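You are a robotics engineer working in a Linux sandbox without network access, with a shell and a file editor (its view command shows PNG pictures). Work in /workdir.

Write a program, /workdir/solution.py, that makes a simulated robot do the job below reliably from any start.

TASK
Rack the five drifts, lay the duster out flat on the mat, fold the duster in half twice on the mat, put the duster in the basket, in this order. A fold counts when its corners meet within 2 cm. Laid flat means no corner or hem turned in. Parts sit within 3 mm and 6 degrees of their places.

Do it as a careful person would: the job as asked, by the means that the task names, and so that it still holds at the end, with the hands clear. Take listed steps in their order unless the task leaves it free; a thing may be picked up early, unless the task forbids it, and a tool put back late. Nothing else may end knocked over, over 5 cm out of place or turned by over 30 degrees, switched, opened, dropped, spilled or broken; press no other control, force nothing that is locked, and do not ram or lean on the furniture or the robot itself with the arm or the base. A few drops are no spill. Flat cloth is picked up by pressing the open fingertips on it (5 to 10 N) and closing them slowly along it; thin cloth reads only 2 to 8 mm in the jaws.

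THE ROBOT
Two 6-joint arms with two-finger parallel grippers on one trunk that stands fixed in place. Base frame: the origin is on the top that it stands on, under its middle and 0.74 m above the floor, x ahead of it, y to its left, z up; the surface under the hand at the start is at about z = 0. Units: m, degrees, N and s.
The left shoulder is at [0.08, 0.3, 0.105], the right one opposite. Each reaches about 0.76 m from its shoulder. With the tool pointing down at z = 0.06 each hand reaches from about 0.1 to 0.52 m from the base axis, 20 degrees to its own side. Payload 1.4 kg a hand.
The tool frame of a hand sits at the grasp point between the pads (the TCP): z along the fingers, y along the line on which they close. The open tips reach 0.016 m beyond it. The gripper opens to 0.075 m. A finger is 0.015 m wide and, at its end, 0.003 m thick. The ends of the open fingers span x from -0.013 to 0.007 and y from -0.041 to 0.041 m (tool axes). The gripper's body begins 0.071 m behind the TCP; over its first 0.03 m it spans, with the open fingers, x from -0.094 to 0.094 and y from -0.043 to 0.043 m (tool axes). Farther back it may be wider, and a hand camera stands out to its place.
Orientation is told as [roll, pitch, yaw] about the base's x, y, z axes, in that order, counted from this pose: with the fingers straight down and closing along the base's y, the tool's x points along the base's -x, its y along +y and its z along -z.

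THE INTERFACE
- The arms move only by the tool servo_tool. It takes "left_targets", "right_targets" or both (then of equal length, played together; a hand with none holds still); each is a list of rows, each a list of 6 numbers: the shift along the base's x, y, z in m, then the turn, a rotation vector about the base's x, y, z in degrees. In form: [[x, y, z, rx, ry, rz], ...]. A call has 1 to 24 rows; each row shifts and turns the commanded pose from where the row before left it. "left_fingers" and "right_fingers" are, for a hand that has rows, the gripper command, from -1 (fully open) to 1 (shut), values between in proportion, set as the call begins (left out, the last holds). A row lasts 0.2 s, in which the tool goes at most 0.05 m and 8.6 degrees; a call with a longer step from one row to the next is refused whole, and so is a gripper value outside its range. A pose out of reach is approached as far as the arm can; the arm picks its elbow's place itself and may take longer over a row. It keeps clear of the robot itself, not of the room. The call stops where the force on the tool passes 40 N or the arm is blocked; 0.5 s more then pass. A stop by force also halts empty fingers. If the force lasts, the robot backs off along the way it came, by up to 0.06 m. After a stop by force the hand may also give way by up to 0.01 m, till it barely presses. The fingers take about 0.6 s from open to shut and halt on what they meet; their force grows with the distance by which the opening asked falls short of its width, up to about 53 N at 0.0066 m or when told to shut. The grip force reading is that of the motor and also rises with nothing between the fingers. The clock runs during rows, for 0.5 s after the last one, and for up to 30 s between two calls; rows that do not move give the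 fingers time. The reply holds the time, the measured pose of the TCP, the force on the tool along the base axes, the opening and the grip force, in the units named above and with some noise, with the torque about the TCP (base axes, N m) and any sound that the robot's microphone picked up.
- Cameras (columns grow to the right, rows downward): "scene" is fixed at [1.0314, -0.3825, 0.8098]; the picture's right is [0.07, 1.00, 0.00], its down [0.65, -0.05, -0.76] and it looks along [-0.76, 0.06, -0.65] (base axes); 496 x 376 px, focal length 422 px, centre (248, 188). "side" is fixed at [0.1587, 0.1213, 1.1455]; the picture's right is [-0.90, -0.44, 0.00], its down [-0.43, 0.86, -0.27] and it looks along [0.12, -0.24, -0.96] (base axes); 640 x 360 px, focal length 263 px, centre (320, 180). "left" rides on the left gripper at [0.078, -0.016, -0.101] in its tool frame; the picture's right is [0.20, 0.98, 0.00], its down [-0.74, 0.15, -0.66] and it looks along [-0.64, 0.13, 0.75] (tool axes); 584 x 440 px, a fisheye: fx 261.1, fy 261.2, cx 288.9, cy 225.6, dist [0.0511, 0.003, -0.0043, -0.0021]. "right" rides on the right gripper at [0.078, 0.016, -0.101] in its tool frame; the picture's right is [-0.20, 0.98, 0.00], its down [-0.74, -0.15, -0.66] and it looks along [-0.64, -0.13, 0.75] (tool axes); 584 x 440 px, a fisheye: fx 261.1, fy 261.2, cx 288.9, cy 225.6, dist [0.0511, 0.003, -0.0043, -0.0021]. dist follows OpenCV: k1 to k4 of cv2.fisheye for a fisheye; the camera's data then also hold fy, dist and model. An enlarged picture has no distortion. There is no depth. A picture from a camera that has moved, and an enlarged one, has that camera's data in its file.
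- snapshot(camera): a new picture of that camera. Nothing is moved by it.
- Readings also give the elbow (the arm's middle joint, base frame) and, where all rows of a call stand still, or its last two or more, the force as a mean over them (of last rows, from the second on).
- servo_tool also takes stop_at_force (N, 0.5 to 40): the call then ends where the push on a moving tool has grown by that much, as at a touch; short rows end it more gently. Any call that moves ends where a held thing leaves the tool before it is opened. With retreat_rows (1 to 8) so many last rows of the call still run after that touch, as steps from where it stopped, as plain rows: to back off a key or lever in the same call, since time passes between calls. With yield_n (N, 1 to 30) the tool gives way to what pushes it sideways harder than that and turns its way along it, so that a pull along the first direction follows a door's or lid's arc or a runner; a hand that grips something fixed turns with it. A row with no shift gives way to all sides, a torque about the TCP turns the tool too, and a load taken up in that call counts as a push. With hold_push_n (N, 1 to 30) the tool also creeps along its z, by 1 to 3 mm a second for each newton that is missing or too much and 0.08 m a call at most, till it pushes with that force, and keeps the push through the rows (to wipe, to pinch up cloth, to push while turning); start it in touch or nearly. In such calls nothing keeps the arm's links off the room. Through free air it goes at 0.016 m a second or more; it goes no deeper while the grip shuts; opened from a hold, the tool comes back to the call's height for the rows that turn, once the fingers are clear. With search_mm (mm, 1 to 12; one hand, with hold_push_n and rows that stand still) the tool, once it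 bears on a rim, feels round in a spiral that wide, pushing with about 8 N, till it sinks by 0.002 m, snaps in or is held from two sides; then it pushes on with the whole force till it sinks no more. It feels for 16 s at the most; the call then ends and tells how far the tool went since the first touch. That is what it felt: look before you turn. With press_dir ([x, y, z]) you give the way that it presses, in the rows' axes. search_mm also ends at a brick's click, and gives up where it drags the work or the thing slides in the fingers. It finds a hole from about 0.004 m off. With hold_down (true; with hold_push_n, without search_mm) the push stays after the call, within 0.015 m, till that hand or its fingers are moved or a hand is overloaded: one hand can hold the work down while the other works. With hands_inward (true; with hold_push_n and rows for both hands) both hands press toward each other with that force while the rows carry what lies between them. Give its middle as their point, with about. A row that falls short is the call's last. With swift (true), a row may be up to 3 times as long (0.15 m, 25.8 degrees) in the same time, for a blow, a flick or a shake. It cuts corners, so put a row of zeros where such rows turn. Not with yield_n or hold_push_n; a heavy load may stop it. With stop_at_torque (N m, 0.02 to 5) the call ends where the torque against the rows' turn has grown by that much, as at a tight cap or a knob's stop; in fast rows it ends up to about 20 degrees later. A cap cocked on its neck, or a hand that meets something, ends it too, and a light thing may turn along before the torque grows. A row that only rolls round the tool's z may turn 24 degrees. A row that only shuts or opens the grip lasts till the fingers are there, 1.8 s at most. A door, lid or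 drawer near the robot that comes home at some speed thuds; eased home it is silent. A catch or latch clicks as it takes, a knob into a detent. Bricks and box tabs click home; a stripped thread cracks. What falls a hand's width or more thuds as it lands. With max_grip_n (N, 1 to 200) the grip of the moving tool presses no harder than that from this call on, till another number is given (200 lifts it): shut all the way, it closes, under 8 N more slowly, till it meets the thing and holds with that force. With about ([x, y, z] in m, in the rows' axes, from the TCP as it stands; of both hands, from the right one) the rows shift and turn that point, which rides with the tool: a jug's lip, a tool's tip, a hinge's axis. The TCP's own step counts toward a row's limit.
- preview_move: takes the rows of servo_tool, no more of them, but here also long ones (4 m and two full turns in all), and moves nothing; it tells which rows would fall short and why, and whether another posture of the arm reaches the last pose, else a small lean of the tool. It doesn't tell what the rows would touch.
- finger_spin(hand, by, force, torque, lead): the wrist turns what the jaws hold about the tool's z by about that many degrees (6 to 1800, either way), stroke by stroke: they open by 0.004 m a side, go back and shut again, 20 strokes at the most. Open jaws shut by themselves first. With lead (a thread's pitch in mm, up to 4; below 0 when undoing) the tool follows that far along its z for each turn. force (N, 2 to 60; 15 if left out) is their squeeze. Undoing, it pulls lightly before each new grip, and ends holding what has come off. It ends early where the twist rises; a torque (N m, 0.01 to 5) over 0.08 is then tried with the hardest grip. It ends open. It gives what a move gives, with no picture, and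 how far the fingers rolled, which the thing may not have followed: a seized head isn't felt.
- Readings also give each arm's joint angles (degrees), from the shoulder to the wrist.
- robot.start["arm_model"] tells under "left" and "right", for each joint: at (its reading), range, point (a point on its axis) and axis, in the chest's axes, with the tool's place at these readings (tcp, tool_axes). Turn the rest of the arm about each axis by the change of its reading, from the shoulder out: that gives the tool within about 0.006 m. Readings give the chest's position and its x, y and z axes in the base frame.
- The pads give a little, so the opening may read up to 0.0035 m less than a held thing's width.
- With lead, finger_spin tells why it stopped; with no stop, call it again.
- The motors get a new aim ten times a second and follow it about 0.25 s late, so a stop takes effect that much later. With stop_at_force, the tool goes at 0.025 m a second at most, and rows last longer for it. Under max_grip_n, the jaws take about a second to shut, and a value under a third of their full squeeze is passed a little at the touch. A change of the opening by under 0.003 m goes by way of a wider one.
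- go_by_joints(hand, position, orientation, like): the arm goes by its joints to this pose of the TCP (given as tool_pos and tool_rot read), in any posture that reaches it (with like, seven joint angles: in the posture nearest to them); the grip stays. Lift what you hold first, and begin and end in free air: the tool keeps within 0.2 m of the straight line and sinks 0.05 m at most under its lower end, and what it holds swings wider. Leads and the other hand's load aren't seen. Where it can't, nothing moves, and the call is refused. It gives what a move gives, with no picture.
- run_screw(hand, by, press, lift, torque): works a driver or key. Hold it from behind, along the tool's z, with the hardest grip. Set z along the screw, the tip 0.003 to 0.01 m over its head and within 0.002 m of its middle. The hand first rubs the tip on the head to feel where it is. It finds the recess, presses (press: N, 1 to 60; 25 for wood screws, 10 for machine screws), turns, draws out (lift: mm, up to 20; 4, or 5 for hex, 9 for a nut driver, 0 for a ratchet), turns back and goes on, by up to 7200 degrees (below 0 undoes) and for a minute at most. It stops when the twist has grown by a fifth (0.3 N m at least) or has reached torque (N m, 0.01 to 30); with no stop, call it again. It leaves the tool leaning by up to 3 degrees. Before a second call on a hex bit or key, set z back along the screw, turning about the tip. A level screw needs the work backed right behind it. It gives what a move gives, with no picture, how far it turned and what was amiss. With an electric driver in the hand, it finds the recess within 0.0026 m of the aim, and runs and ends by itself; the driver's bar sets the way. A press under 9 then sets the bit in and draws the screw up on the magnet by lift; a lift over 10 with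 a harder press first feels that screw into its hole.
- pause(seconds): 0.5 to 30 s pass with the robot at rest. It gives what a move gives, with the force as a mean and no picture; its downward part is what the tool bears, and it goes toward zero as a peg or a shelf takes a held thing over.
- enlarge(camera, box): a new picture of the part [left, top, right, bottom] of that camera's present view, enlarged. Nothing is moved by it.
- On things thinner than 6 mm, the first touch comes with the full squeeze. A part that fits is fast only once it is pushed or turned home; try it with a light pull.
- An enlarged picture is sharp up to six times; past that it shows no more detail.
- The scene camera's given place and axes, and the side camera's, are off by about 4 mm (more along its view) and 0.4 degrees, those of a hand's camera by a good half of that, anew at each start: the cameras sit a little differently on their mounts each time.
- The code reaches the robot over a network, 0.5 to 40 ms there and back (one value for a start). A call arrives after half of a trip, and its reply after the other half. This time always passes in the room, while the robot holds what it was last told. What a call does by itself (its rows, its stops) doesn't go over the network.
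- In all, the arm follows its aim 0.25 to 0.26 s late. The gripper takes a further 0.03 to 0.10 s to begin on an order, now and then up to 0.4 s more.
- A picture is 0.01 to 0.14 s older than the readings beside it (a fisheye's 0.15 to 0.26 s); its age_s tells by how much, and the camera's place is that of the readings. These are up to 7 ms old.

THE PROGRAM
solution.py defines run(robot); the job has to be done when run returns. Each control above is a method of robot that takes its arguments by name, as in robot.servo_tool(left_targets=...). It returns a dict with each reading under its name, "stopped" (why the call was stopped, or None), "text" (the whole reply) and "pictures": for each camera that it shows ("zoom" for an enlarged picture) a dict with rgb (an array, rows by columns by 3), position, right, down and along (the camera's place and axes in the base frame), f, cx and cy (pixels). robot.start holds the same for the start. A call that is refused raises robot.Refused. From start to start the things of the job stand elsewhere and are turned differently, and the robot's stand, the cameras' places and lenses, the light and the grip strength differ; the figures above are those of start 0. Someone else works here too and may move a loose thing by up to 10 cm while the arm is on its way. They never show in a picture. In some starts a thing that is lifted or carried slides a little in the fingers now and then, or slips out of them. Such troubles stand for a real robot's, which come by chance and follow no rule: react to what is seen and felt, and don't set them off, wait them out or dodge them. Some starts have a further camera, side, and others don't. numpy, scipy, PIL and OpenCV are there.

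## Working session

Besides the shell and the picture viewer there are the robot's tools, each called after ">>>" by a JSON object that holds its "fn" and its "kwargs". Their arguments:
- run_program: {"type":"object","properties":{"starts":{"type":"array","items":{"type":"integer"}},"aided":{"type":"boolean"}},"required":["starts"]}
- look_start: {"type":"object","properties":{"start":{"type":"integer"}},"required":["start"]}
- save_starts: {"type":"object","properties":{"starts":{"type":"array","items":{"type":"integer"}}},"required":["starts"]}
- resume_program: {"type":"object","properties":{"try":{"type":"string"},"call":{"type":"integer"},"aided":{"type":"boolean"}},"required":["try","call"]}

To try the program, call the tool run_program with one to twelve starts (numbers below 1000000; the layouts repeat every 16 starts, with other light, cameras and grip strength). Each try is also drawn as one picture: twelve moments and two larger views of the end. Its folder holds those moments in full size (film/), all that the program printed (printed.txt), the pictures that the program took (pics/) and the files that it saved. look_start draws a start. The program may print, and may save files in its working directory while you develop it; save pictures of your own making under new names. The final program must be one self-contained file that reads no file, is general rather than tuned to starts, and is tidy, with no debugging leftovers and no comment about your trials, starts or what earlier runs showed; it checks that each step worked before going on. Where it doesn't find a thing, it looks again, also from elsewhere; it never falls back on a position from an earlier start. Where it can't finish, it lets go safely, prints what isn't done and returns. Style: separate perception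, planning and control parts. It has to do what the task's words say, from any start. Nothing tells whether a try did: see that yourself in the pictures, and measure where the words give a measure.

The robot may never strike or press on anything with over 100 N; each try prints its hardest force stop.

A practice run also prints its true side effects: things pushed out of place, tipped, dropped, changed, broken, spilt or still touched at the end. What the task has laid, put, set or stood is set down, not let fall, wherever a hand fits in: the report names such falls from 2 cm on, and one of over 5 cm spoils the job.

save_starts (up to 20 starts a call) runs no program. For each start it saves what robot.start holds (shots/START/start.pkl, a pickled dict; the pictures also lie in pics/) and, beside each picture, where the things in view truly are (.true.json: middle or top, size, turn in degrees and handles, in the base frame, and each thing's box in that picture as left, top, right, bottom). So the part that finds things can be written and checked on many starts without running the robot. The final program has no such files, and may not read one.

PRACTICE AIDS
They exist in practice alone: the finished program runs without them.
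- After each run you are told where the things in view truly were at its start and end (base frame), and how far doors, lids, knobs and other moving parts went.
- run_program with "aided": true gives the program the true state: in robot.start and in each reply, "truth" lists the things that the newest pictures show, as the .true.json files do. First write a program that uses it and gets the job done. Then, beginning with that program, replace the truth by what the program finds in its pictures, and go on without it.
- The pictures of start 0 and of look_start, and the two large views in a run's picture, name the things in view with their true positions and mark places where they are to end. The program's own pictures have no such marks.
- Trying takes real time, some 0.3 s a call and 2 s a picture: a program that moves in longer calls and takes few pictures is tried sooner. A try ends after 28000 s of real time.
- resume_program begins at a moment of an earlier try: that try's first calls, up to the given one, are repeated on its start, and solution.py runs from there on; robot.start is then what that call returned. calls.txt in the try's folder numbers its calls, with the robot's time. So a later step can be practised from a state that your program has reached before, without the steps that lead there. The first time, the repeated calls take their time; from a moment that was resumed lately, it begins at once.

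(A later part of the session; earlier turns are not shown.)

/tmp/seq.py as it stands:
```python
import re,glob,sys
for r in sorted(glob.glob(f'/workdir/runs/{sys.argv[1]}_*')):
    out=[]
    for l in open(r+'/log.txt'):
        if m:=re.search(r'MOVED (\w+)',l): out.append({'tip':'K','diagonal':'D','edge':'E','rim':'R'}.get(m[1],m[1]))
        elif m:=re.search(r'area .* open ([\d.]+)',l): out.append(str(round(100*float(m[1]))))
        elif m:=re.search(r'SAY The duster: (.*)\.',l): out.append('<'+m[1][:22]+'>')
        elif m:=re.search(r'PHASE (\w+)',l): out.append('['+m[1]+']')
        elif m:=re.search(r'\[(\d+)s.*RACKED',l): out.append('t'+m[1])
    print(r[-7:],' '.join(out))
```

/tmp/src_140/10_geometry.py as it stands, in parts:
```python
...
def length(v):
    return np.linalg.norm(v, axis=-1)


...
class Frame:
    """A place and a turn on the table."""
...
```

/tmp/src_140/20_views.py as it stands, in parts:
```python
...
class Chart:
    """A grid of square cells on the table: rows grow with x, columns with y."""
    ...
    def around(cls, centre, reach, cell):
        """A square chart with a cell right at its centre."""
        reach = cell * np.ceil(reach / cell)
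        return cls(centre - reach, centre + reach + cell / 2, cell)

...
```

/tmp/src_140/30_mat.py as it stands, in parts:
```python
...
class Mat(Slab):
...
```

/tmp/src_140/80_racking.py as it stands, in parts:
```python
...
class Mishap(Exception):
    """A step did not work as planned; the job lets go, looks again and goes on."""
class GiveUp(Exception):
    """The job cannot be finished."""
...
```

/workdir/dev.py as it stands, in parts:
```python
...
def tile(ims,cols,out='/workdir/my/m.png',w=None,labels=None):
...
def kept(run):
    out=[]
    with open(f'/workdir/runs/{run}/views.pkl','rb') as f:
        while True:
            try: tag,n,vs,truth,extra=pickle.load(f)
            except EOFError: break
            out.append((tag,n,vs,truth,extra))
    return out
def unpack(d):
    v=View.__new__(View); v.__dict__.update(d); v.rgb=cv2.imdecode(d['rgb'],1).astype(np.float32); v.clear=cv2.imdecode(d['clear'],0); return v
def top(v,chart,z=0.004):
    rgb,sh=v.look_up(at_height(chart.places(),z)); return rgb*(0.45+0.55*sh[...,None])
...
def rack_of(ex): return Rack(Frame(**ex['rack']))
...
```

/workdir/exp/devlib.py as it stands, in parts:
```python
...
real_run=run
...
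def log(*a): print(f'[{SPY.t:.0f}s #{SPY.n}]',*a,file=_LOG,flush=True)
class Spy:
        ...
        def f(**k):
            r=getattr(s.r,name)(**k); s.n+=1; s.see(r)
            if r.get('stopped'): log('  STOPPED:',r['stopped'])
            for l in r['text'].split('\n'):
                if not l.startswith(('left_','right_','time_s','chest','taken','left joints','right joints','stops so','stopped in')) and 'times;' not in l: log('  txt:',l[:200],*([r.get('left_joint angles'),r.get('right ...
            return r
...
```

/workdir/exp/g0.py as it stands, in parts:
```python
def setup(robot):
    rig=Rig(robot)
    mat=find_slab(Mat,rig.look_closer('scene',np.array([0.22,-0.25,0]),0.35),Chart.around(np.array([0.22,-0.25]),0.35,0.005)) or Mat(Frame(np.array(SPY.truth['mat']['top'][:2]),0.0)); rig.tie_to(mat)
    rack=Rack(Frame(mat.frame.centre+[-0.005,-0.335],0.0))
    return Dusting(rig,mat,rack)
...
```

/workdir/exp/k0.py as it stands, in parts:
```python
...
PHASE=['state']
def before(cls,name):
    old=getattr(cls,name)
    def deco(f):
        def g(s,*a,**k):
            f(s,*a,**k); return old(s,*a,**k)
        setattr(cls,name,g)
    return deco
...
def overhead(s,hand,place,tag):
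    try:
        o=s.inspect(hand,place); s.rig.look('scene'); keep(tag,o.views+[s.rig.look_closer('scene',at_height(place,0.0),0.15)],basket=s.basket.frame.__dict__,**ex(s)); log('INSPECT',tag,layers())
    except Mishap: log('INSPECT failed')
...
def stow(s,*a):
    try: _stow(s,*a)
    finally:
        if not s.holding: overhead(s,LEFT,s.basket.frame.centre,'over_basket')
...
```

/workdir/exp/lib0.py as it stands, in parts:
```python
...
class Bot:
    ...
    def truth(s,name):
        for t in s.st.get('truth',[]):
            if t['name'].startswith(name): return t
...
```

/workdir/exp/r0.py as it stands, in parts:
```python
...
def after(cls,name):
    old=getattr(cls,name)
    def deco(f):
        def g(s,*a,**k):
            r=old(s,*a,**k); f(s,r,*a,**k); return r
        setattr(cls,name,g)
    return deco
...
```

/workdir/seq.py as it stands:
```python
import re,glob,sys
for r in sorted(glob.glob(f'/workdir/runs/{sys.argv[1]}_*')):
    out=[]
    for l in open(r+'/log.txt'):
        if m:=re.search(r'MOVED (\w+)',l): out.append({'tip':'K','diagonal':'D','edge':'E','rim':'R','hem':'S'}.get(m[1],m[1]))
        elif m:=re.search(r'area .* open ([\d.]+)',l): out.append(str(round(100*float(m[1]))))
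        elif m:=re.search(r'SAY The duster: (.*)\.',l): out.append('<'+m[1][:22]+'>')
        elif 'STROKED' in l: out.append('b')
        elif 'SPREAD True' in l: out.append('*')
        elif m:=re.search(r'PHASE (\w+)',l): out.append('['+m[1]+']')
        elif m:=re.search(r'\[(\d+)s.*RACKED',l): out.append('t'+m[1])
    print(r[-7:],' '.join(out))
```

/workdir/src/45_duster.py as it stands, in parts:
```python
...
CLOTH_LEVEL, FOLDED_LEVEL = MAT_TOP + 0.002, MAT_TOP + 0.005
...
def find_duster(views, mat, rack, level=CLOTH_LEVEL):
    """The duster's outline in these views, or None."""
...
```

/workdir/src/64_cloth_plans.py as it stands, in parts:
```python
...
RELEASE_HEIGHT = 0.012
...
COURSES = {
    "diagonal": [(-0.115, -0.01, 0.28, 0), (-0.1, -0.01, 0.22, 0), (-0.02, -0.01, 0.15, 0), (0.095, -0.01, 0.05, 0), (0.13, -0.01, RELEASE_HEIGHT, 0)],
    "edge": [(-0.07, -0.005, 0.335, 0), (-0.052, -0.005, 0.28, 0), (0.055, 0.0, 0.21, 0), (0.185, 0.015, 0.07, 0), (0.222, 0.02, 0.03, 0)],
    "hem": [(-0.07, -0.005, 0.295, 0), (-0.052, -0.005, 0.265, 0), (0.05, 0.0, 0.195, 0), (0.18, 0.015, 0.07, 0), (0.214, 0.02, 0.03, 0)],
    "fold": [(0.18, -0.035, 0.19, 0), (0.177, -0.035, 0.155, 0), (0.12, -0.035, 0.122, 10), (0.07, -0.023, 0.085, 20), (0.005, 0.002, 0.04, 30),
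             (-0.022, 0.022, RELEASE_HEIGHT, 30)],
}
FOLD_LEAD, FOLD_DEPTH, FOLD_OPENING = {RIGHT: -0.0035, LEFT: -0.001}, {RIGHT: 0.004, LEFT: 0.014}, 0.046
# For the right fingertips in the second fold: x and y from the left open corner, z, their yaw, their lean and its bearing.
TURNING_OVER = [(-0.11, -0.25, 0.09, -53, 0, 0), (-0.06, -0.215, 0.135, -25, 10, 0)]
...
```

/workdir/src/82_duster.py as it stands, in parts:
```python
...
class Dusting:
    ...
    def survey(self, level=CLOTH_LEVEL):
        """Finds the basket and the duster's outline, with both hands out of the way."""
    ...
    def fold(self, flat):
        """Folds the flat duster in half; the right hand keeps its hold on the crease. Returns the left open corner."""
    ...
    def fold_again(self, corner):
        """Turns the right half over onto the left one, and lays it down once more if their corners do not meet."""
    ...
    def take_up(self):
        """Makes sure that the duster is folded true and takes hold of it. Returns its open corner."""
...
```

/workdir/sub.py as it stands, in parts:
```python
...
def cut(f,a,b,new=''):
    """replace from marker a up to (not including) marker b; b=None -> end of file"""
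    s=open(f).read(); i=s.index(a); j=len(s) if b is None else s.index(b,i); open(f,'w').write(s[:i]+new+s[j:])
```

>>> {"fn": "resume_program", "kwargs": {"try": "096_start122", "call": 414, "aided": true}}

```text
start 122: the program ran to its end; ended at 612 s after 119 calls; force stops 0; side effects: none; picture: runs/143_start122/film.png
truly, at the start (base frame, m): red bearing drift middle [0.448, -0.59, 0.025], turned -13.0 degrees; purple bearing drift middle [0.331, -0.599, 0.025], turned 35.0 degrees; blue bearing drift middle [0.282, -0.725, 0.025], turned -172.0 degrees; green bearing drift middle [0.322, -0.54, 0.025], turned 99.0 degrees; orange bearing drift middle [0.421, -0.654, 0.025], turned 47.0 degrees; duster middle [0.21, -0.313, 0.023], its own corners [[0.149, -0.327, 0.005], [0.118, -0.255, 0.009], [0.226, -0.354, 0.048], [0.298, -0.379, 0.004]], 23% lying open; mat top [0.22, -0.3, 0.003], turned 90.0 degrees; cloth basket top [0.304, 0.116, 0.004], turned 77.0 degrees; basket middle [0.304, 0.116, 0.02], turned 77.0 degrees; clipboard middle [-0.105, -0.72, 0.009], turned 176.0 degrees
truly, at the end (base frame, m): red bearing drift middle [0.227, -0.683, 0.033], turned -37.0 degrees; purple bearing drift middle [0.227, -0.635, 0.033], turned 20.0 degrees; blue bearing drift middle [0.227, -0.587, 0.033], turned -172.0 degrees; green bearing drift middle [0.175, -0.663, 0.033], turned 35.0 degrees; orange bearing drift middle [0.175, -0.607, 0.033], turned 17.0 degrees; duster middle [0.316, 0.123, 0.009], its own corners [[0.374, 0.041, 0.012], [0.382, 0.041, 0.007], [0.386, 0.043, 0.006], [0.358, 0.025, 0.005]], 27% lying open; mat top [0.22, -0.3, 0.003], turned 90.0 degrees; cloth basket top [0.304, 0.116, 0.004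], turned 77.0 degrees; basket middle [0.304, 0.116, 0.02], turned 77.0 degrees
CRASH Mishap('it does not lie folded in the basket') [('g', 2342), ('g', 2391), ('stow', 2267), ('need', 1823)]
real 222 cpu 14
```

```bash
cd /workdir; grep -E "REL|OVER|Trace|Error|Mishap|INSP|SCOOP|OPEN" runs/143*/log.txt | cut -c1-200; python3 - <<'E'
from dev import *
tile([unpack(vs[0]).rgb for tag,n,vs,tr,ex in kept('143_start122') if tag.startswith('over')],2)
E
```

```text
[470s #10] REL flat A [163,-144,10] B-A [310,-7,-7] D-C [-314,14,-4] D-A [-16,-308,-6] AC-BD -5 max 444
[511s #38]   OPEN 0 [0.0, -7.6] true [0.0, -8.0, -11.0] upper err [-2.1, 10.7]
[511s #38]   OPEN 1 [0.0, -7.6] true [1.0, -17.0, -2.0] upper err [-0.5, 8.9]
[511s #38] REL half A [396,-123,4] B-A [-1,17,2] D-C [0,-8,-11] D-A [-5,-302,0] AC-BD -25 max 319
[511s #38] REL yaw -0.28605161416834335
[526s #50]   OVER [-6.7, -3.1] crease 9.1 [[6, -19, 4], [-1, -6, 4], [1, -22, 4], [-4, -9, 6]] max 16 xy 16
[546s #68] REL quarter A [397,-123,4] B-A [-3,16,0] D-C [11,-8,1] D-A [5,6,3] AC-BD 2 max 16
[555s #74] INSPECT over_mat [[1, -9, 4], [-2, 7, 4], [-5, 5, 6], [6, -3, 7]] max 16 xy 16
[587s #98] SCOOPED 0.0037 [[0, -10, 4], [-1, 7, 4], [-2, 5, 6], [4, -4, 8]] max 17 xy 17
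[587s #98] REL scooped A [400,-121,4] B-A [-1,17,0] D-C [6,-9,2] D-A [4,6,4] AC-BD 3 max 17
[611s #119] INSPECT over_basket [[-17, -13, 5], [11, 5, 6], [7, 3, 7], [-1, 3, 12]] max 33 xy 33
[611s #119] REL basket A [358,25,5] B-A [28,18,1] D-C [-8,0,5] D-A [16,16,7] AC-BD 15 max 33
[611s #119] Traceback (most recent call last):
    raise Mishap(trouble)
<run_path>.Mishap: it does not lie folded in the basket
[611s #119] SAY CRASH Mishap('it does not lie folded in the basket') [('g', 2342), ('g', 2391), ('stow', 2267), ('need', 1823)]
```

View /workdir/my/m.png

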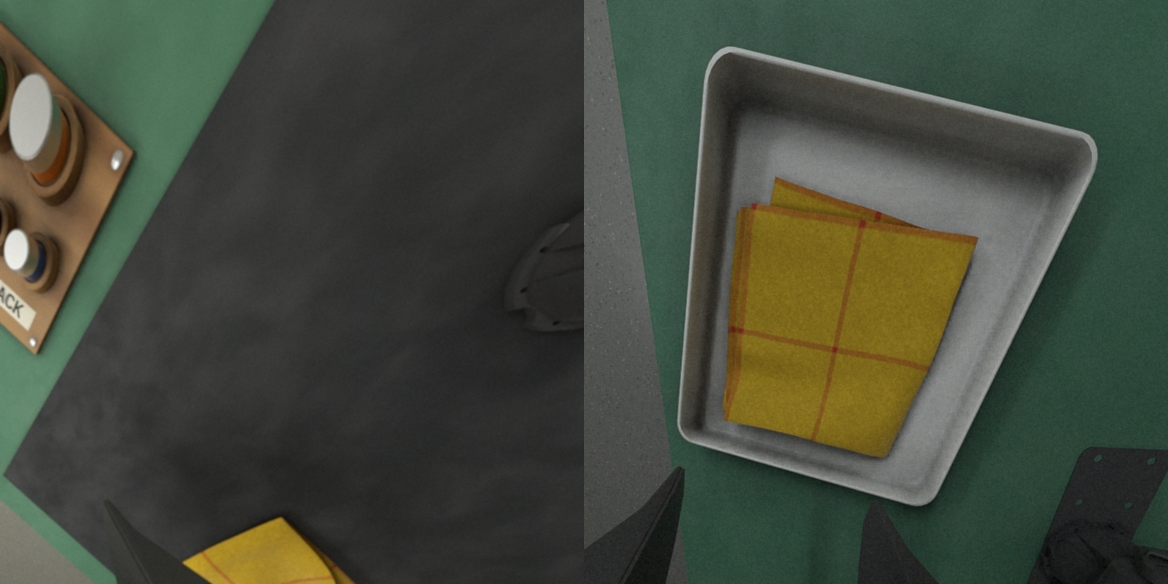

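```bash
cd /workdir; cat > /tmp/ed.py <<'E'
from sub import *
P='src/64_cloth_plans.py'
cut(P,'    "fold": [','}\nFOLD_LEAD','''    "fold": [(0.18, -0.014, 0.19, 0), (0.177, -0.014, 0.155, 0), (0.12, -0.014, 0.122, 10), (0.07, -0.01, 0.085, 20), (0.005, 0.002, 0.04, 30),
             (-0.022, 0.012, RELEASE_HEIGHT, 30)],
''')
E
python3 - < /tmp/ed.py; cat > exp/m2.py <<'E'
def main(robot): real_run(robot)
@before(Dusting,'survey')
def _(s,*a):
    if SPY.t>1050 and PHASE[0]=='state': raise GiveUp('time')
@after(Dusting,'stow')
def _(s,*a): raise Mishap('again')
E
cat >> exp/k0.py <<'E'
IDS={}
def rel(tag=''):
    if 'duster' not in SPY.truth: return
    c=np.array(SPY.truth['duster']['own_corners'])
    if tag=='flat': IDS.update({k:int(np.argmax(c[:,:2]@d)) for k,d in zip('ABCD',([-1,1],[1,1],[1,-1],[-1,-1]))})
    if not IDS: return
    A,B,C,D=(1000*c[IDS[k]] for k in 'ABCD'); f=lambda v:str(np.array(v).round().astype(int).tolist()).replace(' ','')
    log('REL',tag,''.join(str(IDS[k]) for k in 'ABCD'),'A',f(A),'B-A',f(B-A),'D-C',f(D-C),'D-A',f(D-A),'z',f([A[2],B[2],C[2],D[2]]),'AC-BD',round(length(A-C)-length(B-D)),'max',round(1000*max(length(a-b) for a in c for b in c)))
before(Dusting,'fold')(lambda *a:rel('flat')); before(Dusting,'fold_again')(lambda *a:rel('half')); before(Dusting,'stow')(lambda *a:rel('scooped'))
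E
sed -i "s/log('INSPECT',tag,layers())/rel(tag)/" exp/k0.py
cat > exp/a1.py <<'E'
VAR=dict()
def main(robot):
    COURSES['fold']=VAR.pop('fold',COURSES['fold']); globals().update(VAR)
    D=setup(robot); D.history=['hem','back']
    D.fold_again(D.fold(D.survey())); D.stow(D.take_up())
E
./mk r0 g0 k0 w0 m2
```

```text
(no output)
```

>>> {"fn": "run_program", "kwargs": {"starts": [154,155,156,157,158,159,160,161,162,163,164,166], "aided": true}}

```text
start 154: the program ran to its end; ended at 1082 s after 763 calls; force stops 0; side effects: none; picture: runs/144_start154/film.png
truly, at the start (base frame, m): red bearing drift middle [0.448, -0.59, 0.025], turned -13.0 degrees; purple bearing drift middle [0.331, -0.599, 0.025], turned 35.0 degrees; blue bearing drift middle [0.282, -0.725, 0.025], turned -172.0 degrees; green bearing drift middle [0.322, -0.54, 0.025], turned 99.0 degrees; orange bearing drift middle [0.421, -0.654, 0.025], turned 47.0 degrees; duster middle [0.21, -0.313, 0.023], its own corners [[0.149, -0.327, 0.005], [0.118, -0.255, 0.009], [0.226, -0.354, 0.048], [0.298, -0.379, 0.004]], 23% lying open; mat top [0.22, -0.3, 0.003], turned 90.0 degrees; cloth basket top [0.304, 0.116, 0.004], turned 77.0 degrees; basket middle [0.304, 0.116, 0.02], turned 77.0 degrees; clipboard middle [-0.105, -0.72, 0.009], turned 176.0 degrees
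truly, at the end (base frame, m): red bearing drift middle [0.227, -0.683, 0.033], turned -32.0 degrees; purple bearing drift middle [0.227, -0.635, 0.033], turned 25.0 degrees; blue bearing drift middle [0.227, -0.587, 0.033], turned -171.0 degrees; green bearing drift middle [0.175, -0.663, 0.033], turned 83.0 degrees; orange bearing drift middle [0.175, -0.607, 0.033], turned 16.0 degrees; duster middle [0.27, -0.307, 0.01], its own corners [[0.282, -0.379, 0.005], [0.31, -0.508, 0.004], [0.314, -0.37, 0.014], [0.221, -0.131, 0.051]], 50% lying open; mat top [0.22, -0.3, 0.003], turned 90.0 degrees; cloth basket top [0.304, 0.116, 0.004], turned 77.0 degrees; basket middle [0.304, 0.116, 0.02], turned 77.0 degrees
Not done: folding the duster and putting it in the basket (time).
real 1607 cpu 86

start 155: the program ran to its end; ended at 1058 s after 684 calls; force stops 0; side effects: none; picture: runs/144_start155/film.png
truly, at the start (base frame, m): red bearing drift middle [0.42, -0.56, 0.025], turned -47.0 degrees; purple bearing drift middle [0.298, -0.74, 0.025], turned -6.0 degrees; blue bearing drift middle [0.316, -0.566, 0.025], turned -155.0 degrees; green bearing drift middle [0.371, -0.598, 0.025], turned 57.0 degrees; orange bearing drift middle [0.255, -0.798, 0.025], turned 53.0 degrees; duster middle [0.265, -0.317, 0.025], its own corners [[0.241, -0.38, 0.004], [0.163, -0.333, 0.006], [0.313, -0.314, 0.06], [0.337, -0.383, 0.004]], 21% lying open; mat top [0.22, -0.3, 0.003], turned 90.0 degrees; cloth basket top [0.289, 0.095, 0.004], turned 95.0 degrees; clipboard middle [-0.105, -0.72, 0.009], turned 176.0 degrees; basket middle [0.289, 0.095, 0.02], turned 95.0 degrees
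truly, at the end (base frame, m): red bearing drift middle [0.227, -0.683, 0.033], turned -82.0 degrees; purple bearing drift middle [0.227, -0.635, 0.033], turned -6.0 degrees; blue bearing drift middle [0.227, -0.587, 0.033], turned -176.0 degrees; green bearing drift middle [0.175, -0.663, 0.033], turned 27.0 degrees; orange bearing drift middle [0.175, -0.607, 0.033], turned 54.0 degrees; duster middle [0.267, -0.293, 0.005], its own corners [[0.11, -0.453, 0.005], [0.413, -0.435, 0.015], [0.421, -0.13, 0.004], [0.11, -0.145, 0.02]], 100% lying open; mat top [0.22, -0.3, 0.003], turned 90.0 degrees; cloth basket top [0.289, 0.095, 0.004], turned 95.0 degrees; basket middle [0.289, 0.095, 0.02], turned 95.0 degrees; clipboard middle [-0.105, -0.72, 0.009], turned 176.0 degrees
Not done: folding the duster and putting it in the basket (time).
real 1689 cpu 70

start 156: the program ran to its end; ended at 1084 s after 725 calls; force stops 0; side effects: none; picture: runs/144_start156/film.png
truly, at the start (base frame, m): red bearing drift middle [0.376, -0.644, 0.025], turned -73.0 degrees; purple bearing drift middle [0.321, -0.573, 0.025], turned -1.0 degrees; blue bearing drift middle [0.424, -0.529, 0.025], turned 56.0 degrees; green bearing drift middle [0.321, -0.679, 0.025], turned -110.0 degrees; orange bearing drift middle [0.365, -0.491, 0.025], turned -39.0 degrees; duster middle [0.256, -0.183, 0.028], its own corners [[0.224, -0.23, 0.004], [0.162, -0.176, 0.007], [0.288, -0.205, 0.061], [0.322, -0.246, 0.004]], 18% lying open; mat top [0.22, -0.2, 0.003], turned 90.0 degrees; cloth basket top [0.308, 0.207, 0.004], turned 91.0 degrees; basket middle [0.308, 0.207, 0.02], turned 91.0 degrees; clipboard middle [-0.105, -0.62, 0.009], turned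 176.0 degrees
truly, at the end (base frame, m): red bearing drift middle [0.227, -0.583, 0.033], turned -82.0 degrees; purple bearing drift middle [0.227, -0.535, 0.033], turned -5.0 degrees; blue bearing drift middle [0.227, -0.487, 0.033], turned 24.0 degrees; green bearing drift middle [0.175, -0.563, 0.033], turned -115.0 degrees; orange bearing drift middle [0.175, -0.507, 0.033], turned -69.0 degrees; duster middle [0.319, -0.174, 0.009], its own corners [[0.371, -0.073, 0.004], [0.396, -0.11, 0.004], [0.381, -0.097, 0.007], [0.391, -0.106, 0.004]], 26% lying open; mat top [0.22, -0.2, 0.003], turned 90.0 degrees; cloth basket top [0.308, 0.207, 0.004], turned 91.0 degrees; basket middle [0.308, 0.207, 0.02], turned 91.0 degrees
Not done: folding the duster and putting it in the basket (time).
real 1731 cpu 75

start 157: the program ran to its end; ended at 1056 s after 752 calls; force stops 0; side effects: none; picture: runs/144_start157/film.png
truly, at the start (base frame, m): red bearing drift middle [0.354, -0.624, 0.025], turned 160.0 degrees; purple bearing drift middle [0.26, -0.84, 0.025], turned 168.0 degrees; blue bearing drift middle [0.406, -0.551, 0.025], turned -128.0 degrees; green bearing drift middle [0.391, -0.76, 0.025], turned 11.0 degrees; orange bearing drift middle [0.344, -0.836, 0.025], turned -136.0 degrees; duster middle [0.3, -0.301, 0.023], its own corners [[0.257, -0.351, 0.004], [0.2, -0.288, 0.007], [0.382, -0.311, 0.004], [0.365, -0.356, 0.006]], 21% lying open; mat top [0.22, -0.3, 0.003], turned 90.0 degrees; cloth basket top [0.285, 0.118, 0.004], turned 52.0 degrees; basket middle [0.285, 0.118, 0.02], turned 52.0 degrees
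truly, at the end (base frame, m): red bearing drift middle [0.227, -0.683, 0.033], turned 144.0 degrees; purple bearing drift middle [0.227, -0.635, 0.033], turned 153.0 degrees; blue bearing drift middle [0.227, -0.587, 0.033], turned -147.0 degrees; green bearing drift middle [0.175, -0.663, 0.033], turned -9.0 degrees; orange bearing drift middle [0.175, -0.607, 0.033], turned -146.0 degrees; duster middle [0.272, -0.273, 0.005], its own corners [[0.425, -0.113, 0.004], [0.42, -0.423, 0.016], [0.14, -0.415, 0.004], [0.115, -0.126, 0.004]], 94% lying open; mat top [0.22, -0.3, 0.003], turned 90.0 degrees; cloth basket top [0.285, 0.119, 0.004], turned 53.0 degrees; basket middle [0.285, 0.119, 0.02], turned 53.0 degrees; clipboard middle [-0.105, -0.72, 0.009], turned 176.0 degrees
Not done: folding the duster and putting it in the basket (time).
real 1662 cpu 77

start 158: the program ran to its end; ended at 1075 s after 706 calls; force stops 0; side effects: none; picture: runs/144_start158/film.png
truly, at the start (base frame, m): red bearing drift middle [0.308, -0.616, 0.025], turned 38.0 degrees; purple bearing drift middle [0.416, -0.674, 0.025], turned -29.0 degrees; blue bearing drift middle [0.393, -0.52, 0.025], turned -152.0 degrees; green bearing drift middle [0.255, -0.71, 0.025], turned 17.0 degrees; orange bearing drift middle [0.345, -0.49, 0.025], turned 84.0 degrees; duster middle [0.292, -0.185, 0.027], its own corners [[0.247, -0.233, 0.004], [0.2, -0.158, 0.004], [0.343, -0.204, 0.055], [0.34, -0.279, 0.004]], 19% lying open; mat top [0.22, -0.2, 0.003], turned 90.0 degrees; cloth basket top [0.302, 0.218, 0.004], turned 92.0 degrees; basket middle [0.302, 0.218, 0.02], turned 92.0 degrees; clipboard middle [-0.105, -0.62, 0.009], turned 176.0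 degrees
truly, at the end (base frame, m): red bearing drift middle [0.227, -0.583, 0.033], turned 29.0 degrees; purple bearing drift middle [0.227, -0.535, 0.033], turned -35.0 degrees; blue bearing drift middle [0.227, -0.487, 0.033], turned -165.0 degrees; green bearing drift middle [0.175, -0.563, 0.033], turned 12.0 degrees; orange bearing drift middle [0.175, -0.507, 0.033], turned 54.0 degrees; duster middle [0.283, -0.275, 0.005], its own corners [[0.432, -0.109, 0.004], [0.116, -0.127, 0.004], [0.129, -0.435, 0.01], [0.43, -0.422, 0.023]], 99% lying open; mat top [0.22, -0.2, 0.003], turned 90.0 degrees; cloth basket top [0.302, 0.218, 0.004], turned 92.0 degrees; clipboard middle [-0.105, -0.62, 0.009], turned 176.0 degrees; basket middle [0.302, 0.218, 0.02], turned 92.0 degrees
Not done: folding the duster and putting it in the basket (time).
real 1712 cpu 75

start 159: the program ran to its end; ended at 1081 s after 700 calls; force stops 0; side effects: none; picture: runs/144_start159/film.png
truly, at the start (base frame, m): red bearing drift middle [0.397, -0.666, 0.025], turned 101.0 degrees; purple bearing drift middle [0.378, -0.489, 0.025], turned 42.0 degrees; blue bearing drift middle [0.294, -0.614, 0.025], turned -58.0 degrees; green bearing drift middle [0.365, -0.537, 0.025], turned -135.0 degrees; orange bearing drift middle [0.309, -0.472, 0.025], turned -15.0 degrees; duster middle [0.257, -0.18, 0.025], its own corners [[0.209, -0.22, 0.004], [0.164, -0.146, 0.008], [0.278, -0.186, 0.063], [0.264, -0.273, 0.004]], 20% lying open; mat top [0.22, -0.2, 0.003], turned 90.0 degrees; cloth basket top [0.25, 0.217, 0.004], turned 89.0 degrees; basket middle [0.25, 0.217, 0.02], turned 89.0 degrees; clipboard middle [-0.105, -0.62, 0.009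], turned 176.0 degrees
truly, at the end (base frame, m): red bearing drift middle [0.227, -0.583, 0.033], turned 92.0 degrees; purple bearing drift middle [0.227, -0.535, 0.033], turned 18.0 degrees; blue bearing drift middle [0.227, -0.487, 0.033], turned -59.0 degrees; green bearing drift middle [0.175, -0.563, 0.033], turned -150.0 degrees; orange bearing drift middle [0.175, -0.507, 0.033], turned -45.0 degrees; duster middle [0.274, -0.28, 0.004], its own corners [[0.12, -0.118, 0.007], [0.126, -0.427, 0.023], [0.428, -0.44, 0.005], [0.429, -0.134, 0.005]], 100% lying open; mat top [0.22, -0.2, 0.003], turned 90.0 degrees; cloth basket top [0.25, 0.217, 0.004], turned 89.0 degrees; clipboard middle [-0.105, -0.62, 0.009], turned 176.0 degrees; basket middle [0.25, 0.217, 0.02], turned 89.0 degrees
Not done: folding the duster and putting it in the basket (time).
real 1542 cpu 69

start 160: the program ran to its end; ended at 1056 s after 697 calls; force stops 0; side effects: none; picture: runs/144_start160/film.png
truly, at the start (base frame, m): red bearing drift middle [0.374, -0.584, 0.025], turned 97.0 degrees; purple bearing drift middle [0.332, -0.723, 0.025], turned -88.0 degrees; blue bearing drift middle [0.398, -0.682, 0.025], turned 71.0 degrees; green bearing drift middle [0.266, -0.802, 0.025], turned 97.0 degrees; orange bearing drift middle [0.333, -0.641, 0.025], turned 67.0 degrees; duster middle [0.264, -0.317, 0.024], its own corners [[0.204, -0.342, 0.004], [0.159, -0.279, 0.004], [0.282, -0.331, 0.051], [0.293, -0.395, 0.004]], 20% lying open; mat top [0.22, -0.3, 0.003], turned 90.0 degrees; cloth basket top [0.241, 0.1, 0.004], turned 77.0 degrees; clipboard middle [-0.105, -0.72, 0.009], turned 176.0 degrees; basket middle [0.241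, 0.1, 0.02], turned 77.0 degrees
truly, at the end (base frame, m): blue bearing drift middle [0.227, -0.587, 0.033], turned 62.0 degrees; green bearing drift middle [0.175, -0.663, 0.033], turned 98.0 degrees; orange bearing drift middle [0.175, -0.607, 0.033], turned 35.0 degrees; duster middle [0.368, -0.295, 0.011], its own corners [[0.413, -0.09, 0.004], [0.251, -0.268, 0.016], [0.418, -0.483, 0.032], [0.24, -0.315, 0.009]], 42% lying open; mat top [0.22, -0.3, 0.003], turned 90.0 degrees; cloth basket top [0.241, 0.1, 0.004], turned 77.0 degrees; basket middle [0.241, 0.1, 0.02], turned 77.0 degrees
Not done: folding the duster and putting it in the basket (time).
real 1650 cpu 73

start 161: the program ran to its end; ended at 1066 s after 761 calls; force stops 0; side effects: none; picture: runs/144_start161/film.png
truly, at the start (base frame, m): red bearing drift middle [0.152, -0.767, 0.025], turned -18.0 degrees; purple bearing drift middle [0.293, -0.684, 0.025], turned -36.0 degrees; blue bearing drift middle [0.386, -0.652, 0.025], turned -118.0 degrees; green bearing drift middle [0.416, -0.795, 0.025], turned 64.0 degrees; orange bearing drift middle [0.275, -0.807, 0.025], turned 154.0 degrees; duster middle [0.312, -0.309, 0.023], its own corners [[0.254, -0.363, 0.004], [0.213, -0.281, 0.007], [0.404, -0.32, 0.004], [0.34, -0.403, 0.004]], 23% lying open; mat top [0.22, -0.3, 0.003], turned 90.0 degrees; cloth basket top [0.254, 0.107, 0.004], turned 85.0 degrees; basket middle [0.254, 0.107, 0.02], turned 85.0 degrees
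truly, at the end (base frame, m): red bearing drift middle [0.227, -0.683, 0.033], turned -3.0 degrees; purple bearing drift middle [0.227, -0.635, 0.033], turned -43.0 degrees; blue bearing drift middle [0.227, -0.587, 0.033], turned -127.0 degrees; green bearing drift middle [0.175, -0.663, 0.033], turned 54.0 degrees; orange bearing drift middle [0.175, -0.607, 0.033], turned 155.0 degrees; duster middle [0.283, -0.285, 0.013], its own corners [[0.253, -0.436, 0.004], [0.222, -0.424, 0.011], [0.215, -0.116, 0.008], [0.242, -0.142, 0.018]], 40% lying open; mat top [0.22, -0.3, 0.003], turned 90.0 degrees; cloth basket top [0.254, 0.107, 0.004], turned 85.0 degrees; basket middle [0.254, 0.107, 0.02], turned 85.0 degrees
Not done: folding the duster and putting it in the basket (time).
real 1810 cpu 79

start 162: the program ran to its end; ended at 1073 s after 745 calls; force stops 0; side effects: none; picture: runs/144_start162/film.png
truly, at the start (base frame, m): red bearing drift middle [0.355, -0.641, 0.025], turned 169.0 degrees; purple bearing drift middle [0.279, -0.804, 0.025], turned -100.0 degrees; blue bearing drift middle [0.417, -0.64, 0.025], turned -56.0 degrees; green bearing drift middle [0.401, -0.736, 0.025], turned -115.0 degrees; orange bearing drift middle [0.352, -0.593, 0.025], turned -52.0 degrees; duster middle [0.257, -0.333, 0.027], its own corners [[0.227, -0.379, 0.005], [0.162, -0.323, 0.005], [0.284, -0.336, 0.065], [0.33, -0.383, 0.004]], 20% lying open; mat top [0.22, -0.3, 0.003], turned 90.0 degrees; cloth basket top [0.294, 0.088, 0.004], turned 102.0 degrees; basket middle [0.294, 0.088, 0.02], turned 102.0 degrees; clipboard middle [-0.105, -0.72, 0.009], turned 176.0 degrees
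truly, at the end (base frame, m): red bearing drift middle [0.227, -0.683, 0.033], turned 155.0 degrees; purple bearing drift middle [0.227, -0.635, 0.033], turned -89.0 degrees; blue bearing drift middle [0.227, -0.587, 0.033], turned -75.0 degrees; green bearing drift middle [0.175, -0.663, 0.033], turned -134.0 degrees; orange bearing drift middle [0.175, -0.607, 0.033], turned -61.0 degrees; duster middle [0.291, -0.306, 0.005], its own corners [[0.468, -0.177, 0.006], [0.416, -0.478, 0.004], [0.109, -0.434, 0.016], [0.176, -0.131, 0.017]], 96% lying open; mat top [0.22, -0.3, 0.003], turned 90.0 degrees; cloth basket top [0.294, 0.088, 0.004], turned 102.0 degrees; basket middle [0.294, 0.088, 0.02], turned 102.0 degrees; clipboard middle [-0.105, -0.72, 0.009], turned 176.0 degrees
Not done: folding the duster and putting it in the basket (time).
real 1637 cpu 76

start 163: the program ran to its end; ended at 1094 s after 751 calls; force stops 0; side effects: none; picture: runs/144_start163/film.png
truly, at the start (base frame, m): red bearing drift middle [0.142, -0.749, 0.025], turned 68.0 degrees; purple bearing drift middle [0.263, -0.545, 0.025], turned 133.0 degrees; blue bearing drift middle [0.328, -0.695, 0.025], turned 106.0 degrees; green bearing drift middle [0.339, -0.584, 0.025], turned 28.0 degrees; orange bearing drift middle [0.39, -0.81, 0.025], turned 121.0 degrees; duster middle [0.247, -0.269, 0.029], its own corners [[0.202, -0.308, 0.004], [0.167, -0.231, 0.004], [0.257, -0.293, 0.075], [0.284, -0.364, 0.004]], 19% lying open; mat top [0.22, -0.3, 0.003], turned 90.0 degrees; cloth basket top [0.209, 0.075, 0.004], turned 82.0 degrees; basket middle [0.209, 0.075, 0.02], turned 82.0 degrees
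truly, at the end (base frame, m): red bearing drift middle [0.227, -0.683, 0.033], turned 82.0 degrees; purple bearing drift middle [0.227, -0.635, 0.033], turned 118.0 degrees; blue bearing drift middle [0.227, -0.587, 0.033], turned 106.0 degrees; green bearing drift middle [0.175, -0.663, 0.033], turned -2.0 degrees; orange bearing drift middle [0.175, -0.607, 0.033], turned 110.0 degrees; duster middle [0.389, -0.268, -0.008], its own corners [[0.484, -0.111, -0.078], [0.243, -0.132, 0.009], [0.252, -0.432, 0.01], [0.487, -0.402, -0.087]], 74% lying open; mat top [0.22, -0.3, 0.003], turned 90.0 degrees; cloth basket top [0.209, 0.075, 0.004], turned 82.0 degrees; basket middle [0.209, 0.075, 0.02], turned 82.0 degrees
Not done: folding the duster and putting it in the basket (time).
real 1800 cpu 78

start 164: the program ran to its end; ended at 1066 s after 731 calls; force stops 0; side effects: none; picture: runs/144_start164/film.png
truly, at the start (base frame, m): red bearing drift middle [0.337, -0.773, 0.025], turned 100.0 degrees; purple bearing drift middle [0.346, -0.63, 0.025], turned 178.0 degrees; blue bearing drift middle [0.218, -0.753, 0.025], turned -60.0 degrees; green bearing drift middle [0.292, -0.538, 0.025], turned 98.0 degrees; orange bearing drift middle [0.405, -0.636, 0.025], turned 157.0 degrees; duster middle [0.253, -0.253, 0.022], its own corners [[0.199, -0.311, 0.004], [0.143, -0.248, 0.004], [0.315, -0.22, 0.004], [0.318, -0.32, 0.008]], 25% lying open; mat top [0.22, -0.3, 0.003], turned 90.0 degrees; cloth basket top [0.266, 0.083, 0.004], turned 102.0 degrees; clipboard middle [-0.105, -0.72, 0.009], turned 176.0 degrees; basket middle [0.266, 0.083, 0.02], turned 102.0 degrees
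truly, at the end (base frame, m): red bearing drift middle [0.227, -0.683, 0.033], turned 91.0 degrees; purple bearing drift middle [0.227, -0.635, 0.033], turned 152.0 degrees; blue bearing drift middle [0.227, -0.587, 0.033], turned -56.0 degrees; green bearing drift middle [0.175, -0.663, 0.033], turned 32.0 degrees; orange bearing drift middle [0.175, -0.607, 0.033], turned 132.0 degrees; duster middle [0.335, -0.176, 0.008], its own corners [[0.403, -0.092, 0.007], [0.404, -0.105, 0.011], [0.407, -0.108, 0.006], [0.415, -0.115, 0.004]], 27% lying open; mat top [0.22, -0.3, 0.003], turned 90.0 degrees; cloth basket top [0.266, 0.083, 0.004], turned 102.0 degrees; basket middle [0.266, 0.083, 0.02], turned 102.0 degrees
Not done: folding the duster and putting it in the basket (time).
real 1757 cpu 81

start 166: the program ran to its end; ended at 1055 s after 757 calls; force stops 0; side effects: none; picture: runs/144_start166/film.png
truly, at the start (base frame, m): red bearing drift middle [0.347, -0.655, 0.025], turned -113.0 degrees; purple bearing drift middle [0.392, -0.455, 0.025], turned -76.0 degrees; blue bearing drift middle [0.327, -0.498, 0.025], turned 173.0 degrees; green bearing drift middle [0.408, -0.546, 0.025], turned 87.0 degrees; orange bearing drift middle [0.295, -0.696, 0.025], turned -63.0 degrees; duster middle [0.183, -0.155, 0.027], its own corners [[0.144, -0.205, 0.004], [0.087, -0.149, 0.005], [0.217, -0.168, 0.067], [0.267, -0.205, 0.004]], 19% lying open; mat top [0.22, -0.2, 0.003], turned 90.0 degrees; cloth basket top [0.261, 0.221, 0.004], turned 83.0 degrees; basket middle [0.261, 0.221, 0.02], turned 83.0 degrees; clipboard middle [-0.105, -0.62, 0.009], turned 176.0 degrees
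truly, at the end (base frame, m): red bearing drift middle [0.227, -0.583, 0.033], turned -123.0 degrees; purple bearing drift middle [0.227, -0.535, 0.033], turned -112.0 degrees; blue bearing drift middle [0.227, -0.487, 0.033], turned 177.0 degrees; green bearing drift middle [0.175, -0.563, 0.033], turned 52.0 degrees; orange bearing drift middle [0.175, -0.507, 0.033], turned -93.0 degrees; duster middle [0.396, -0.228, -0.012], its own corners [[0.276, -0.053, 0.006], [0.482, -0.095, -0.106], [0.482, -0.393, -0.072], [0.24, -0.366, 0.004]], 73% lying open; mat top [0.22, -0.2, 0.003], turned 90.0 degrees; cloth basket top [0.261, 0.221, 0.004], turned 83.0 degrees; basket middle [0.261, 0.221, 0.02], turned 83.0 degrees
Not done: folding the duster and putting it in the basket (time).
real 1678 cpu 74
```

```bash
cd /workdir; python3 seq.py 144 | cut -c1-420
```

```text
tart154 [flatten] 23 K 51 D <the move was cut short> 34 K 35 K 46 K 49 D 48 E 79 72 b 100 [fold] fold 49 [fold_again] 27 26 <the second fold is not> [flatten] 26 K 51 D 52 K 44 D 49 E 72 66 b 97 b 97 S 84 78 b 100 [fold] fold 51 [fold_again] 27 27 27 <the second fold is not> [flatten] 27 K
tart155 [flatten] 21 K 29 K 32 D 52 E 77 71 b 99 [fold] fold 50 [fold_again] 26 26 <the second fold is not> [flatten] 26 K 29 K 33 K 28 K 28 K 30 K 37 D 41 E 45 <too little of it lies > 20 K 52 D 29 K 40 D 52 E 79 72 b 100 S 79 74 b
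tart156 [flatten] 18 K 30 K 46 D 48 E 37 <too little of it lies > 22 K 64 K 43 D 50 E 81 72 b 100 [fold] fold 51 [fold_again] 26 27 [stow] [done] <again> [flatten] 27 27 K 31 K 29 K 28 K 47 D 60 E 79 70 b 100 [fold] fold 50 [fold_again] 26 26 <the second fold is not> [flatten]
tart157 [flatten] 21 K 33 K 33 K <the way was blocked> 33 K 46 D 46 E 76 68 b 98 [fold] fold 48 [fold_again] 24 25 25 [stow] <it does not lie folded> [flatten] 26 26 K 42 D 48 E 73 68 b 93 S 81 77 b 92 S 79 75 b 94 S 80 75 b 93 S 80 75 b
tart158 [flatten] 19 K 35 K 34 D <the move was cut short> 27 K 37 K 37 D 48 E 77 70 b 99 [fold] fold 50 [fold_again] 27 27 <the second fold is not> [flatten] 27 K 45 D 48 E <too little of it lies > 35 K 22 K 30 K 42 D 48 E 73 66 b 94 S 76 73 b 99 S 73 68 b
tart159 [flatten] 20 K 32 K 38 D 47 E 77 70 b 98 S 78 76 b 100 S 80 77 b 98 S 75 71 b 100 S 76 73 b 100 S 70 69 b 97 K 44 D 50 E 73 70 b 99 b 99 S 77 72 b
tart160 [flatten] 20 K 33 K 42 D 46 E 80 74 b 98 S 82 77 b 98 [fold] fold 50 [fold_again] 26 27 <the second fold is not> [flatten] 27 K 36 K 35 K 28 K 32 K 33 K 25 K 37 K 30 K 35 K 28 K 30 K 40 D
tart161 [flatten] 23 K 29 K 40 D 30 K 34 D 53 E 71 64 b 100 [fold] fold 49 [fold_again] 27 26 26 <the second fold is not> [flatten] 26 K 47 K 44 D 45 E 79 73 b 99 [fold] fold 50 [fold_again] 26 26 27 [stow] <it does not lie folded> [flatten] 24 24 K 17 K 19 K 27 K
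tart162 [flatten] 20 K 55 K 44 D 50 E 79 72 b 100 S 79 72 b 100 [fold] fold 50 [fold_again] 27 27 27 <the second fold is not> [flatten] 27 K 35 K 28 K 33 K 39 D 44 K 38 D 43 E 60 54 b 94 S 73 69 b 94 b 98 S 80 77 b
tart163 [flatten] 19 K 27 K 40 D 48 E 78 71 b 99 [fold] fold 49 [fold_again] 28 27 27 [stow] [done] <again> [flatten] 26 26 K 50 D 46 E 78 71 b 99 [fold] fold 50 <the first fold is not > [flatten] 51 S 35 <too little of it lies > 18 K 25 K 29 D 43 E 71 68 b 96 S 81 75 b 95 S 79
tart164 [flatten] 25 K 32 K 36 D 28 K 47 D 48 E 69 63 b 91 S 64 60 b 96 b 98 S 83 77 b 99 [fold] fold 50 [fold_again] 27 27 [stow] [done] <again> [flatten] 24 24 K 36 D 30 K 43 D 46 E 75 69 b 99 [fold] fold 50 [fold_again] 27 27 <the second fold is not> [flatten]
tart166 [flatten] 19 K 14 K 31 K 36 D 49 E 77 70 b 98 b 99 [fold] fold <the fingers missed it> [flatten] 93 S 81 75 b 98 b 99 [fold] fold 51 [fold_again] 27 26 27 [stow] [done] <again> [flatten] 27 27 K 17 K 17 K 37 K 47 D 47 E 80
```

```bash
cd /workdir; for r in runs/144_*; do echo ${r:14}; grep -E "REL|OVER|SCOOPED" $r/log.txt | sed -E 's/^\[[0-9]+s //; s/REL //; s/ crease.*\]\]//; s/(SCOOPED [0-9.]+).*/\1/; s/ xy.*//; s/(flat) ([0-9]+) A (\S+) B-A \S+ D-C \S+ D-A (\S+)/\1 \2 \3 \4/; s/(half|over_mat|scooped|over_basket) [0-9]+ A \S+/\1/; s/ max [34][0-9][0-9]//' | grep -v "scooped" | sed -E 's/(over.*) AC-BD \S+/\1/'; done
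```

```text
154
#398] flat 2103 [133,-147,16] [1,-305,-12] z [16,10,4,4] AC-BD -6
#421] half B-A [1,5,12] D-C [-16,11,-5] D-A [-26,-296,4] z [4,16,13,8] AC-BD 5
#432]   OVER [3.9, -4.4] max 21
#446] over_mat B-A [1,6,2] D-C [10,-18,0] D-A [3,-3,3] z [4,6,7,7] max 21
#675] flat 2103 [119,-125,11] [-3,-314,-7] z [11,11,4,4] AC-BD -3
#697] half B-A [-2,-4,11] D-C [2,1,-1] D-A [-15,-315,7] z [4,15,12,11] AC-BD 5
#709]   OVER [0.7, -13.6] max 33
#719]   OVER [2.3, 3.8] max 34
#733] over_mat B-A [-1,-2,3] D-C [17,-28,0] D-A [2,1,0] z [4,7,4,4] max 34
155
#252] flat 2103 [117,-142,7] [-6,-309,-3] z [7,13,8,4] AC-BD -8
#274] half B-A [1,-2,11] D-C [-1,-3,-2] D-A [-7,-316,8] z [4,15,14,12] AC-BD -1
#285]   OVER [4.9, -10.5] max 24
#299] over_mat B-A [1,1,4] D-C [13,-20,0] D-A [11,-17,5] z [4,8,9,9] max 24
156
#385] flat 1230 [124,-132,13] [1,-312,-12] z [13,6,11,1] AC-BD -10
#425] half B-A [-2,1,7] D-C [1,-5,-8] D-A [2,-318,2] z [4,11,14,6] AC-BD -6
#436]   OVER [-5.1, 6.3] max 19
#450] over_mat B-A [-5,4,1] D-C [14,-9,-1] D-A [2,5,0] z [4,5,5,4] max 18
#474] SCOOPED 0.0037
#493] over_basket B-A [7,20,1] D-C [-22,-31,-1] D-A [-17,-15,0] z [5,6,6,5] max 42
#668] flat 2103 [114,-114,4] [6,-315,-2] z [4,4,10,2] AC-BD 4
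#691] half B-A [14,-14,-4] D-C [-7,8,-6] D-A [10,-313,9] z [8,4,23,17] AC-BD 22
#703]   OVER [-4.4, -0.2] max 45
#717] over_mat B-A [15,-13,-3] D-C [20,-33,0] D-A [10,-9,-3] z [7,4,4,4] max 45
157
#323] flat 3210 [115,-119,6] [11,-309,8] z [6,5,3,14] AC-BD -8
#364] half B-A [8,73,-15] D-C [-2,-13,-2] D-A [0,-244,-16] z [20,5,6,4] AC-BD -86
#375]   OVER [-3.5, 13.4] max 76
#387]   OVER [0.2, 14.8] max 75
#401] over_mat B-A [-2,75,-10] D-C [7,11,5] D-A [18,75,-3] z [14,4,6,11] max 77
#425] SCOOPED 0.0037
#446] over_basket B-A [67,3,-2] D-C [2,4,11] D-A [67,4,15] z [13,11,17,28] max 69
158
#333] flat 0123 [122,-118,4] [6,-315,-1] z [4,14,1,3] AC-BD 3
#356] half B-A [2,-6,3] D-C [-15,5,3] D-A [-11,-305,2] z [15,18,14,17] AC-BD 11
#367]   OVER [4.7, 1.3] max 35
#381] over_mat B-A [-15,-18,3] D-C [10,-21,-11] D-A [9,-5,-3] z [7,10,15,4] max 37
159
160
#340] flat 0123 [114,-136,4] [-4,-313,7] z [4,4,5,11] AC-BD 1
#378] half B-A [0,-2,2] D-C [1,-2,-4] D-A [-14,-317,0] z [4,6,8,4] AC-BD 0
#389]   OVER [-3.8, 2.6] max 31
#403] over_mat B-A [0,0,2] D-C [16,-26,11] D-A [12,-3,11] z [4,6,4,15] max 32
161
#345] flat 2103 [128,-124,10] [-11,-311,-5] z [10,1,4,5] AC-BD 1
#380] half B-A [2,-6,1] D-C [-1,-1,-4] D-A [-8,-318,0] z [4,5,8,4] AC-BD 5
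#391]   OVER [5.7, -13.2] max 24
#401]   OVER [-1.6, 2.2] max 23
#415] over_mat B-A [2,-3,1] D-C [11,-16,1] D-A [6,1,6] z [4,5,9,10] max 22
#548] flat 1032 [116,-120,4] [6,-313,2] z [4,4,3,6] AC-BD -8
#586] half B-A [-1,12,-1] D-C [-14,-13,0] D-A [-21,-313,-3] z [9,8,6,6] AC-BD -26
#597]   OVER [-15.5, 13.1] max 22
#607]   OVER [-1.1, 3.2] max 64
#621] over_mat B-A [-3,10,-1] D-C [21,56,-1] D-A [1,4,5] z [7,6,13,12] max 65
#644] SCOOPED 0.0037
#666] over_basket B-A [8,3,1] D-C [51,-19,-1] D-A [-4,-33,1] z [8,9,10,9] max 65
162
#336] flat 2103 [119,-122,6] [-5,-315,0] z [6,4,4,6] AC-BD 1
#375] half B-A [5,-4,1] D-C [1,0,-2] D-A [-8,-318,0] z [4,5,6,4] AC-BD 4
#385]   OVER [8.7, -15.5] max 26
#396]   OVER [-0.7, 3.9] max 25
#410] over_mat B-A [3,-2,1] D-C [15,-18,3] D-A [8,2,6] z [4,5,7,10] max 24
163
#276] flat 0123 [128,-150,4] [-3,-308,0] z [4,9,2,4] AC-BD 1
#300] half B-A [2,-7,5] D-C [-1,-1,-2] D-A [-5,-317,-5] z [9,14,6,4] AC-BD 6
#312]   OVER [1.5, -18.5] max 29
#323]   OVER [-8.0, 16.1] max 41
#338] over_mat B-A [-2,-13,2] D-C [11,-19,0] D-A [7,10,-2] z [6,8,4,4] max 42
#364] SCOOPED 0.0034
#383] over_basket B-A [-14,14,6] D-C [-19,-11,-2] D-A [-3,1,12] z [10,16,24,22] max 31
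#494] flat 0321 [129,-151,8] [-15,-301,3] z [8,2,4,11] AC-BD -8
164
#421] flat 1230 [117,-117,4] [7,-310,0] z [4,4,17,4] AC-BD -12
#448] half B-A [4,15,-1] D-C [2,-11,-11] D-A [-11,-307,-4] z [13,12,20,9] AC-BD -26
#459]   OVER [4.6, -4.7] max 28
#473] over_mat B-A [7,19,0] D-C [10,-5,5] D-A [31,10,3] z [6,6,4,9] max 33
#496] SCOOPED 0.0044
#515] over_basket B-A [21,1,-4] D-C [-5,-13,0] D-A [19,-50,-4] z [9,5,5,5] max 54
#669] flat 2103 [123,-112,4] [7,-310,0] z [4,13,7,4] AC-BD 2
#698] half B-A [-6,-1,9] D-C [-1,-2,-4] D-A [-7,-313,0] z [9,18,13,9] AC-BD -1
#710]   OVER [8.1, -8.0] max 23
#724] over_mat B-A [-3,3,5] D-C [12,-23,-3] D-A [8,-7,-2] z [6,11,7,4] max 26
166
#370] flat 1032 [121,-120,6] [-3,-312,-2] z [6,4,19,4] AC-BD -13
#488] flat 1032 [131,-129,4] [-11,-309,-2] z [4,4,15,2] AC-BD -6
#527] half B-A [0,6,2] D-C [5,-5,-16] D-A [-1,-314,-1] z [5,7,20,4] AC-BD -11
#539]   OVER [-8.1, 32.8] max 45
#549]   OVER [-0.6, 28.7] max 38
#564] over_mat B-A [-2,6,0] D-C [50,8,0] D-A [6,26,0] z [4,4,4,4] max 51
#588] SCOOPED 0.0044
#607] over_basket B-A [20,16,1] D-C [0,-53,-2] D-A [29,-8,-1] z [6,7,7,5] max 54
```

```bash
cd /workdir; cat > /tmp/ov.py <<'E'
from dev import *
I=[];L=[]
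for run in sum((runs(k) for k in sys.argv[1:]),[]):
    for tag,n,vs,tr,ex in kept(run):
        if not tag.startswith('over'): continue
        v=unpack(vs[0]); o=find_duster([v],Mat(Frame(**ex['mat'])),rack_of(ex),FOLDED_LEVEL)
        c=np.array(tr['duster']['own_corners']); ch=Chart.around(o.middle,0.115,0.0008)
        I.append(top(v,ch,FOLDED_LEVEL)); L.append(f'{run[9:]} #{n} {round(1000*max(length(a-b) for a in c for b in c))}')
tile(I,6,labels=L)
E
python3 - 144 < /tmp/ov.py
```

```text
(no output)
```

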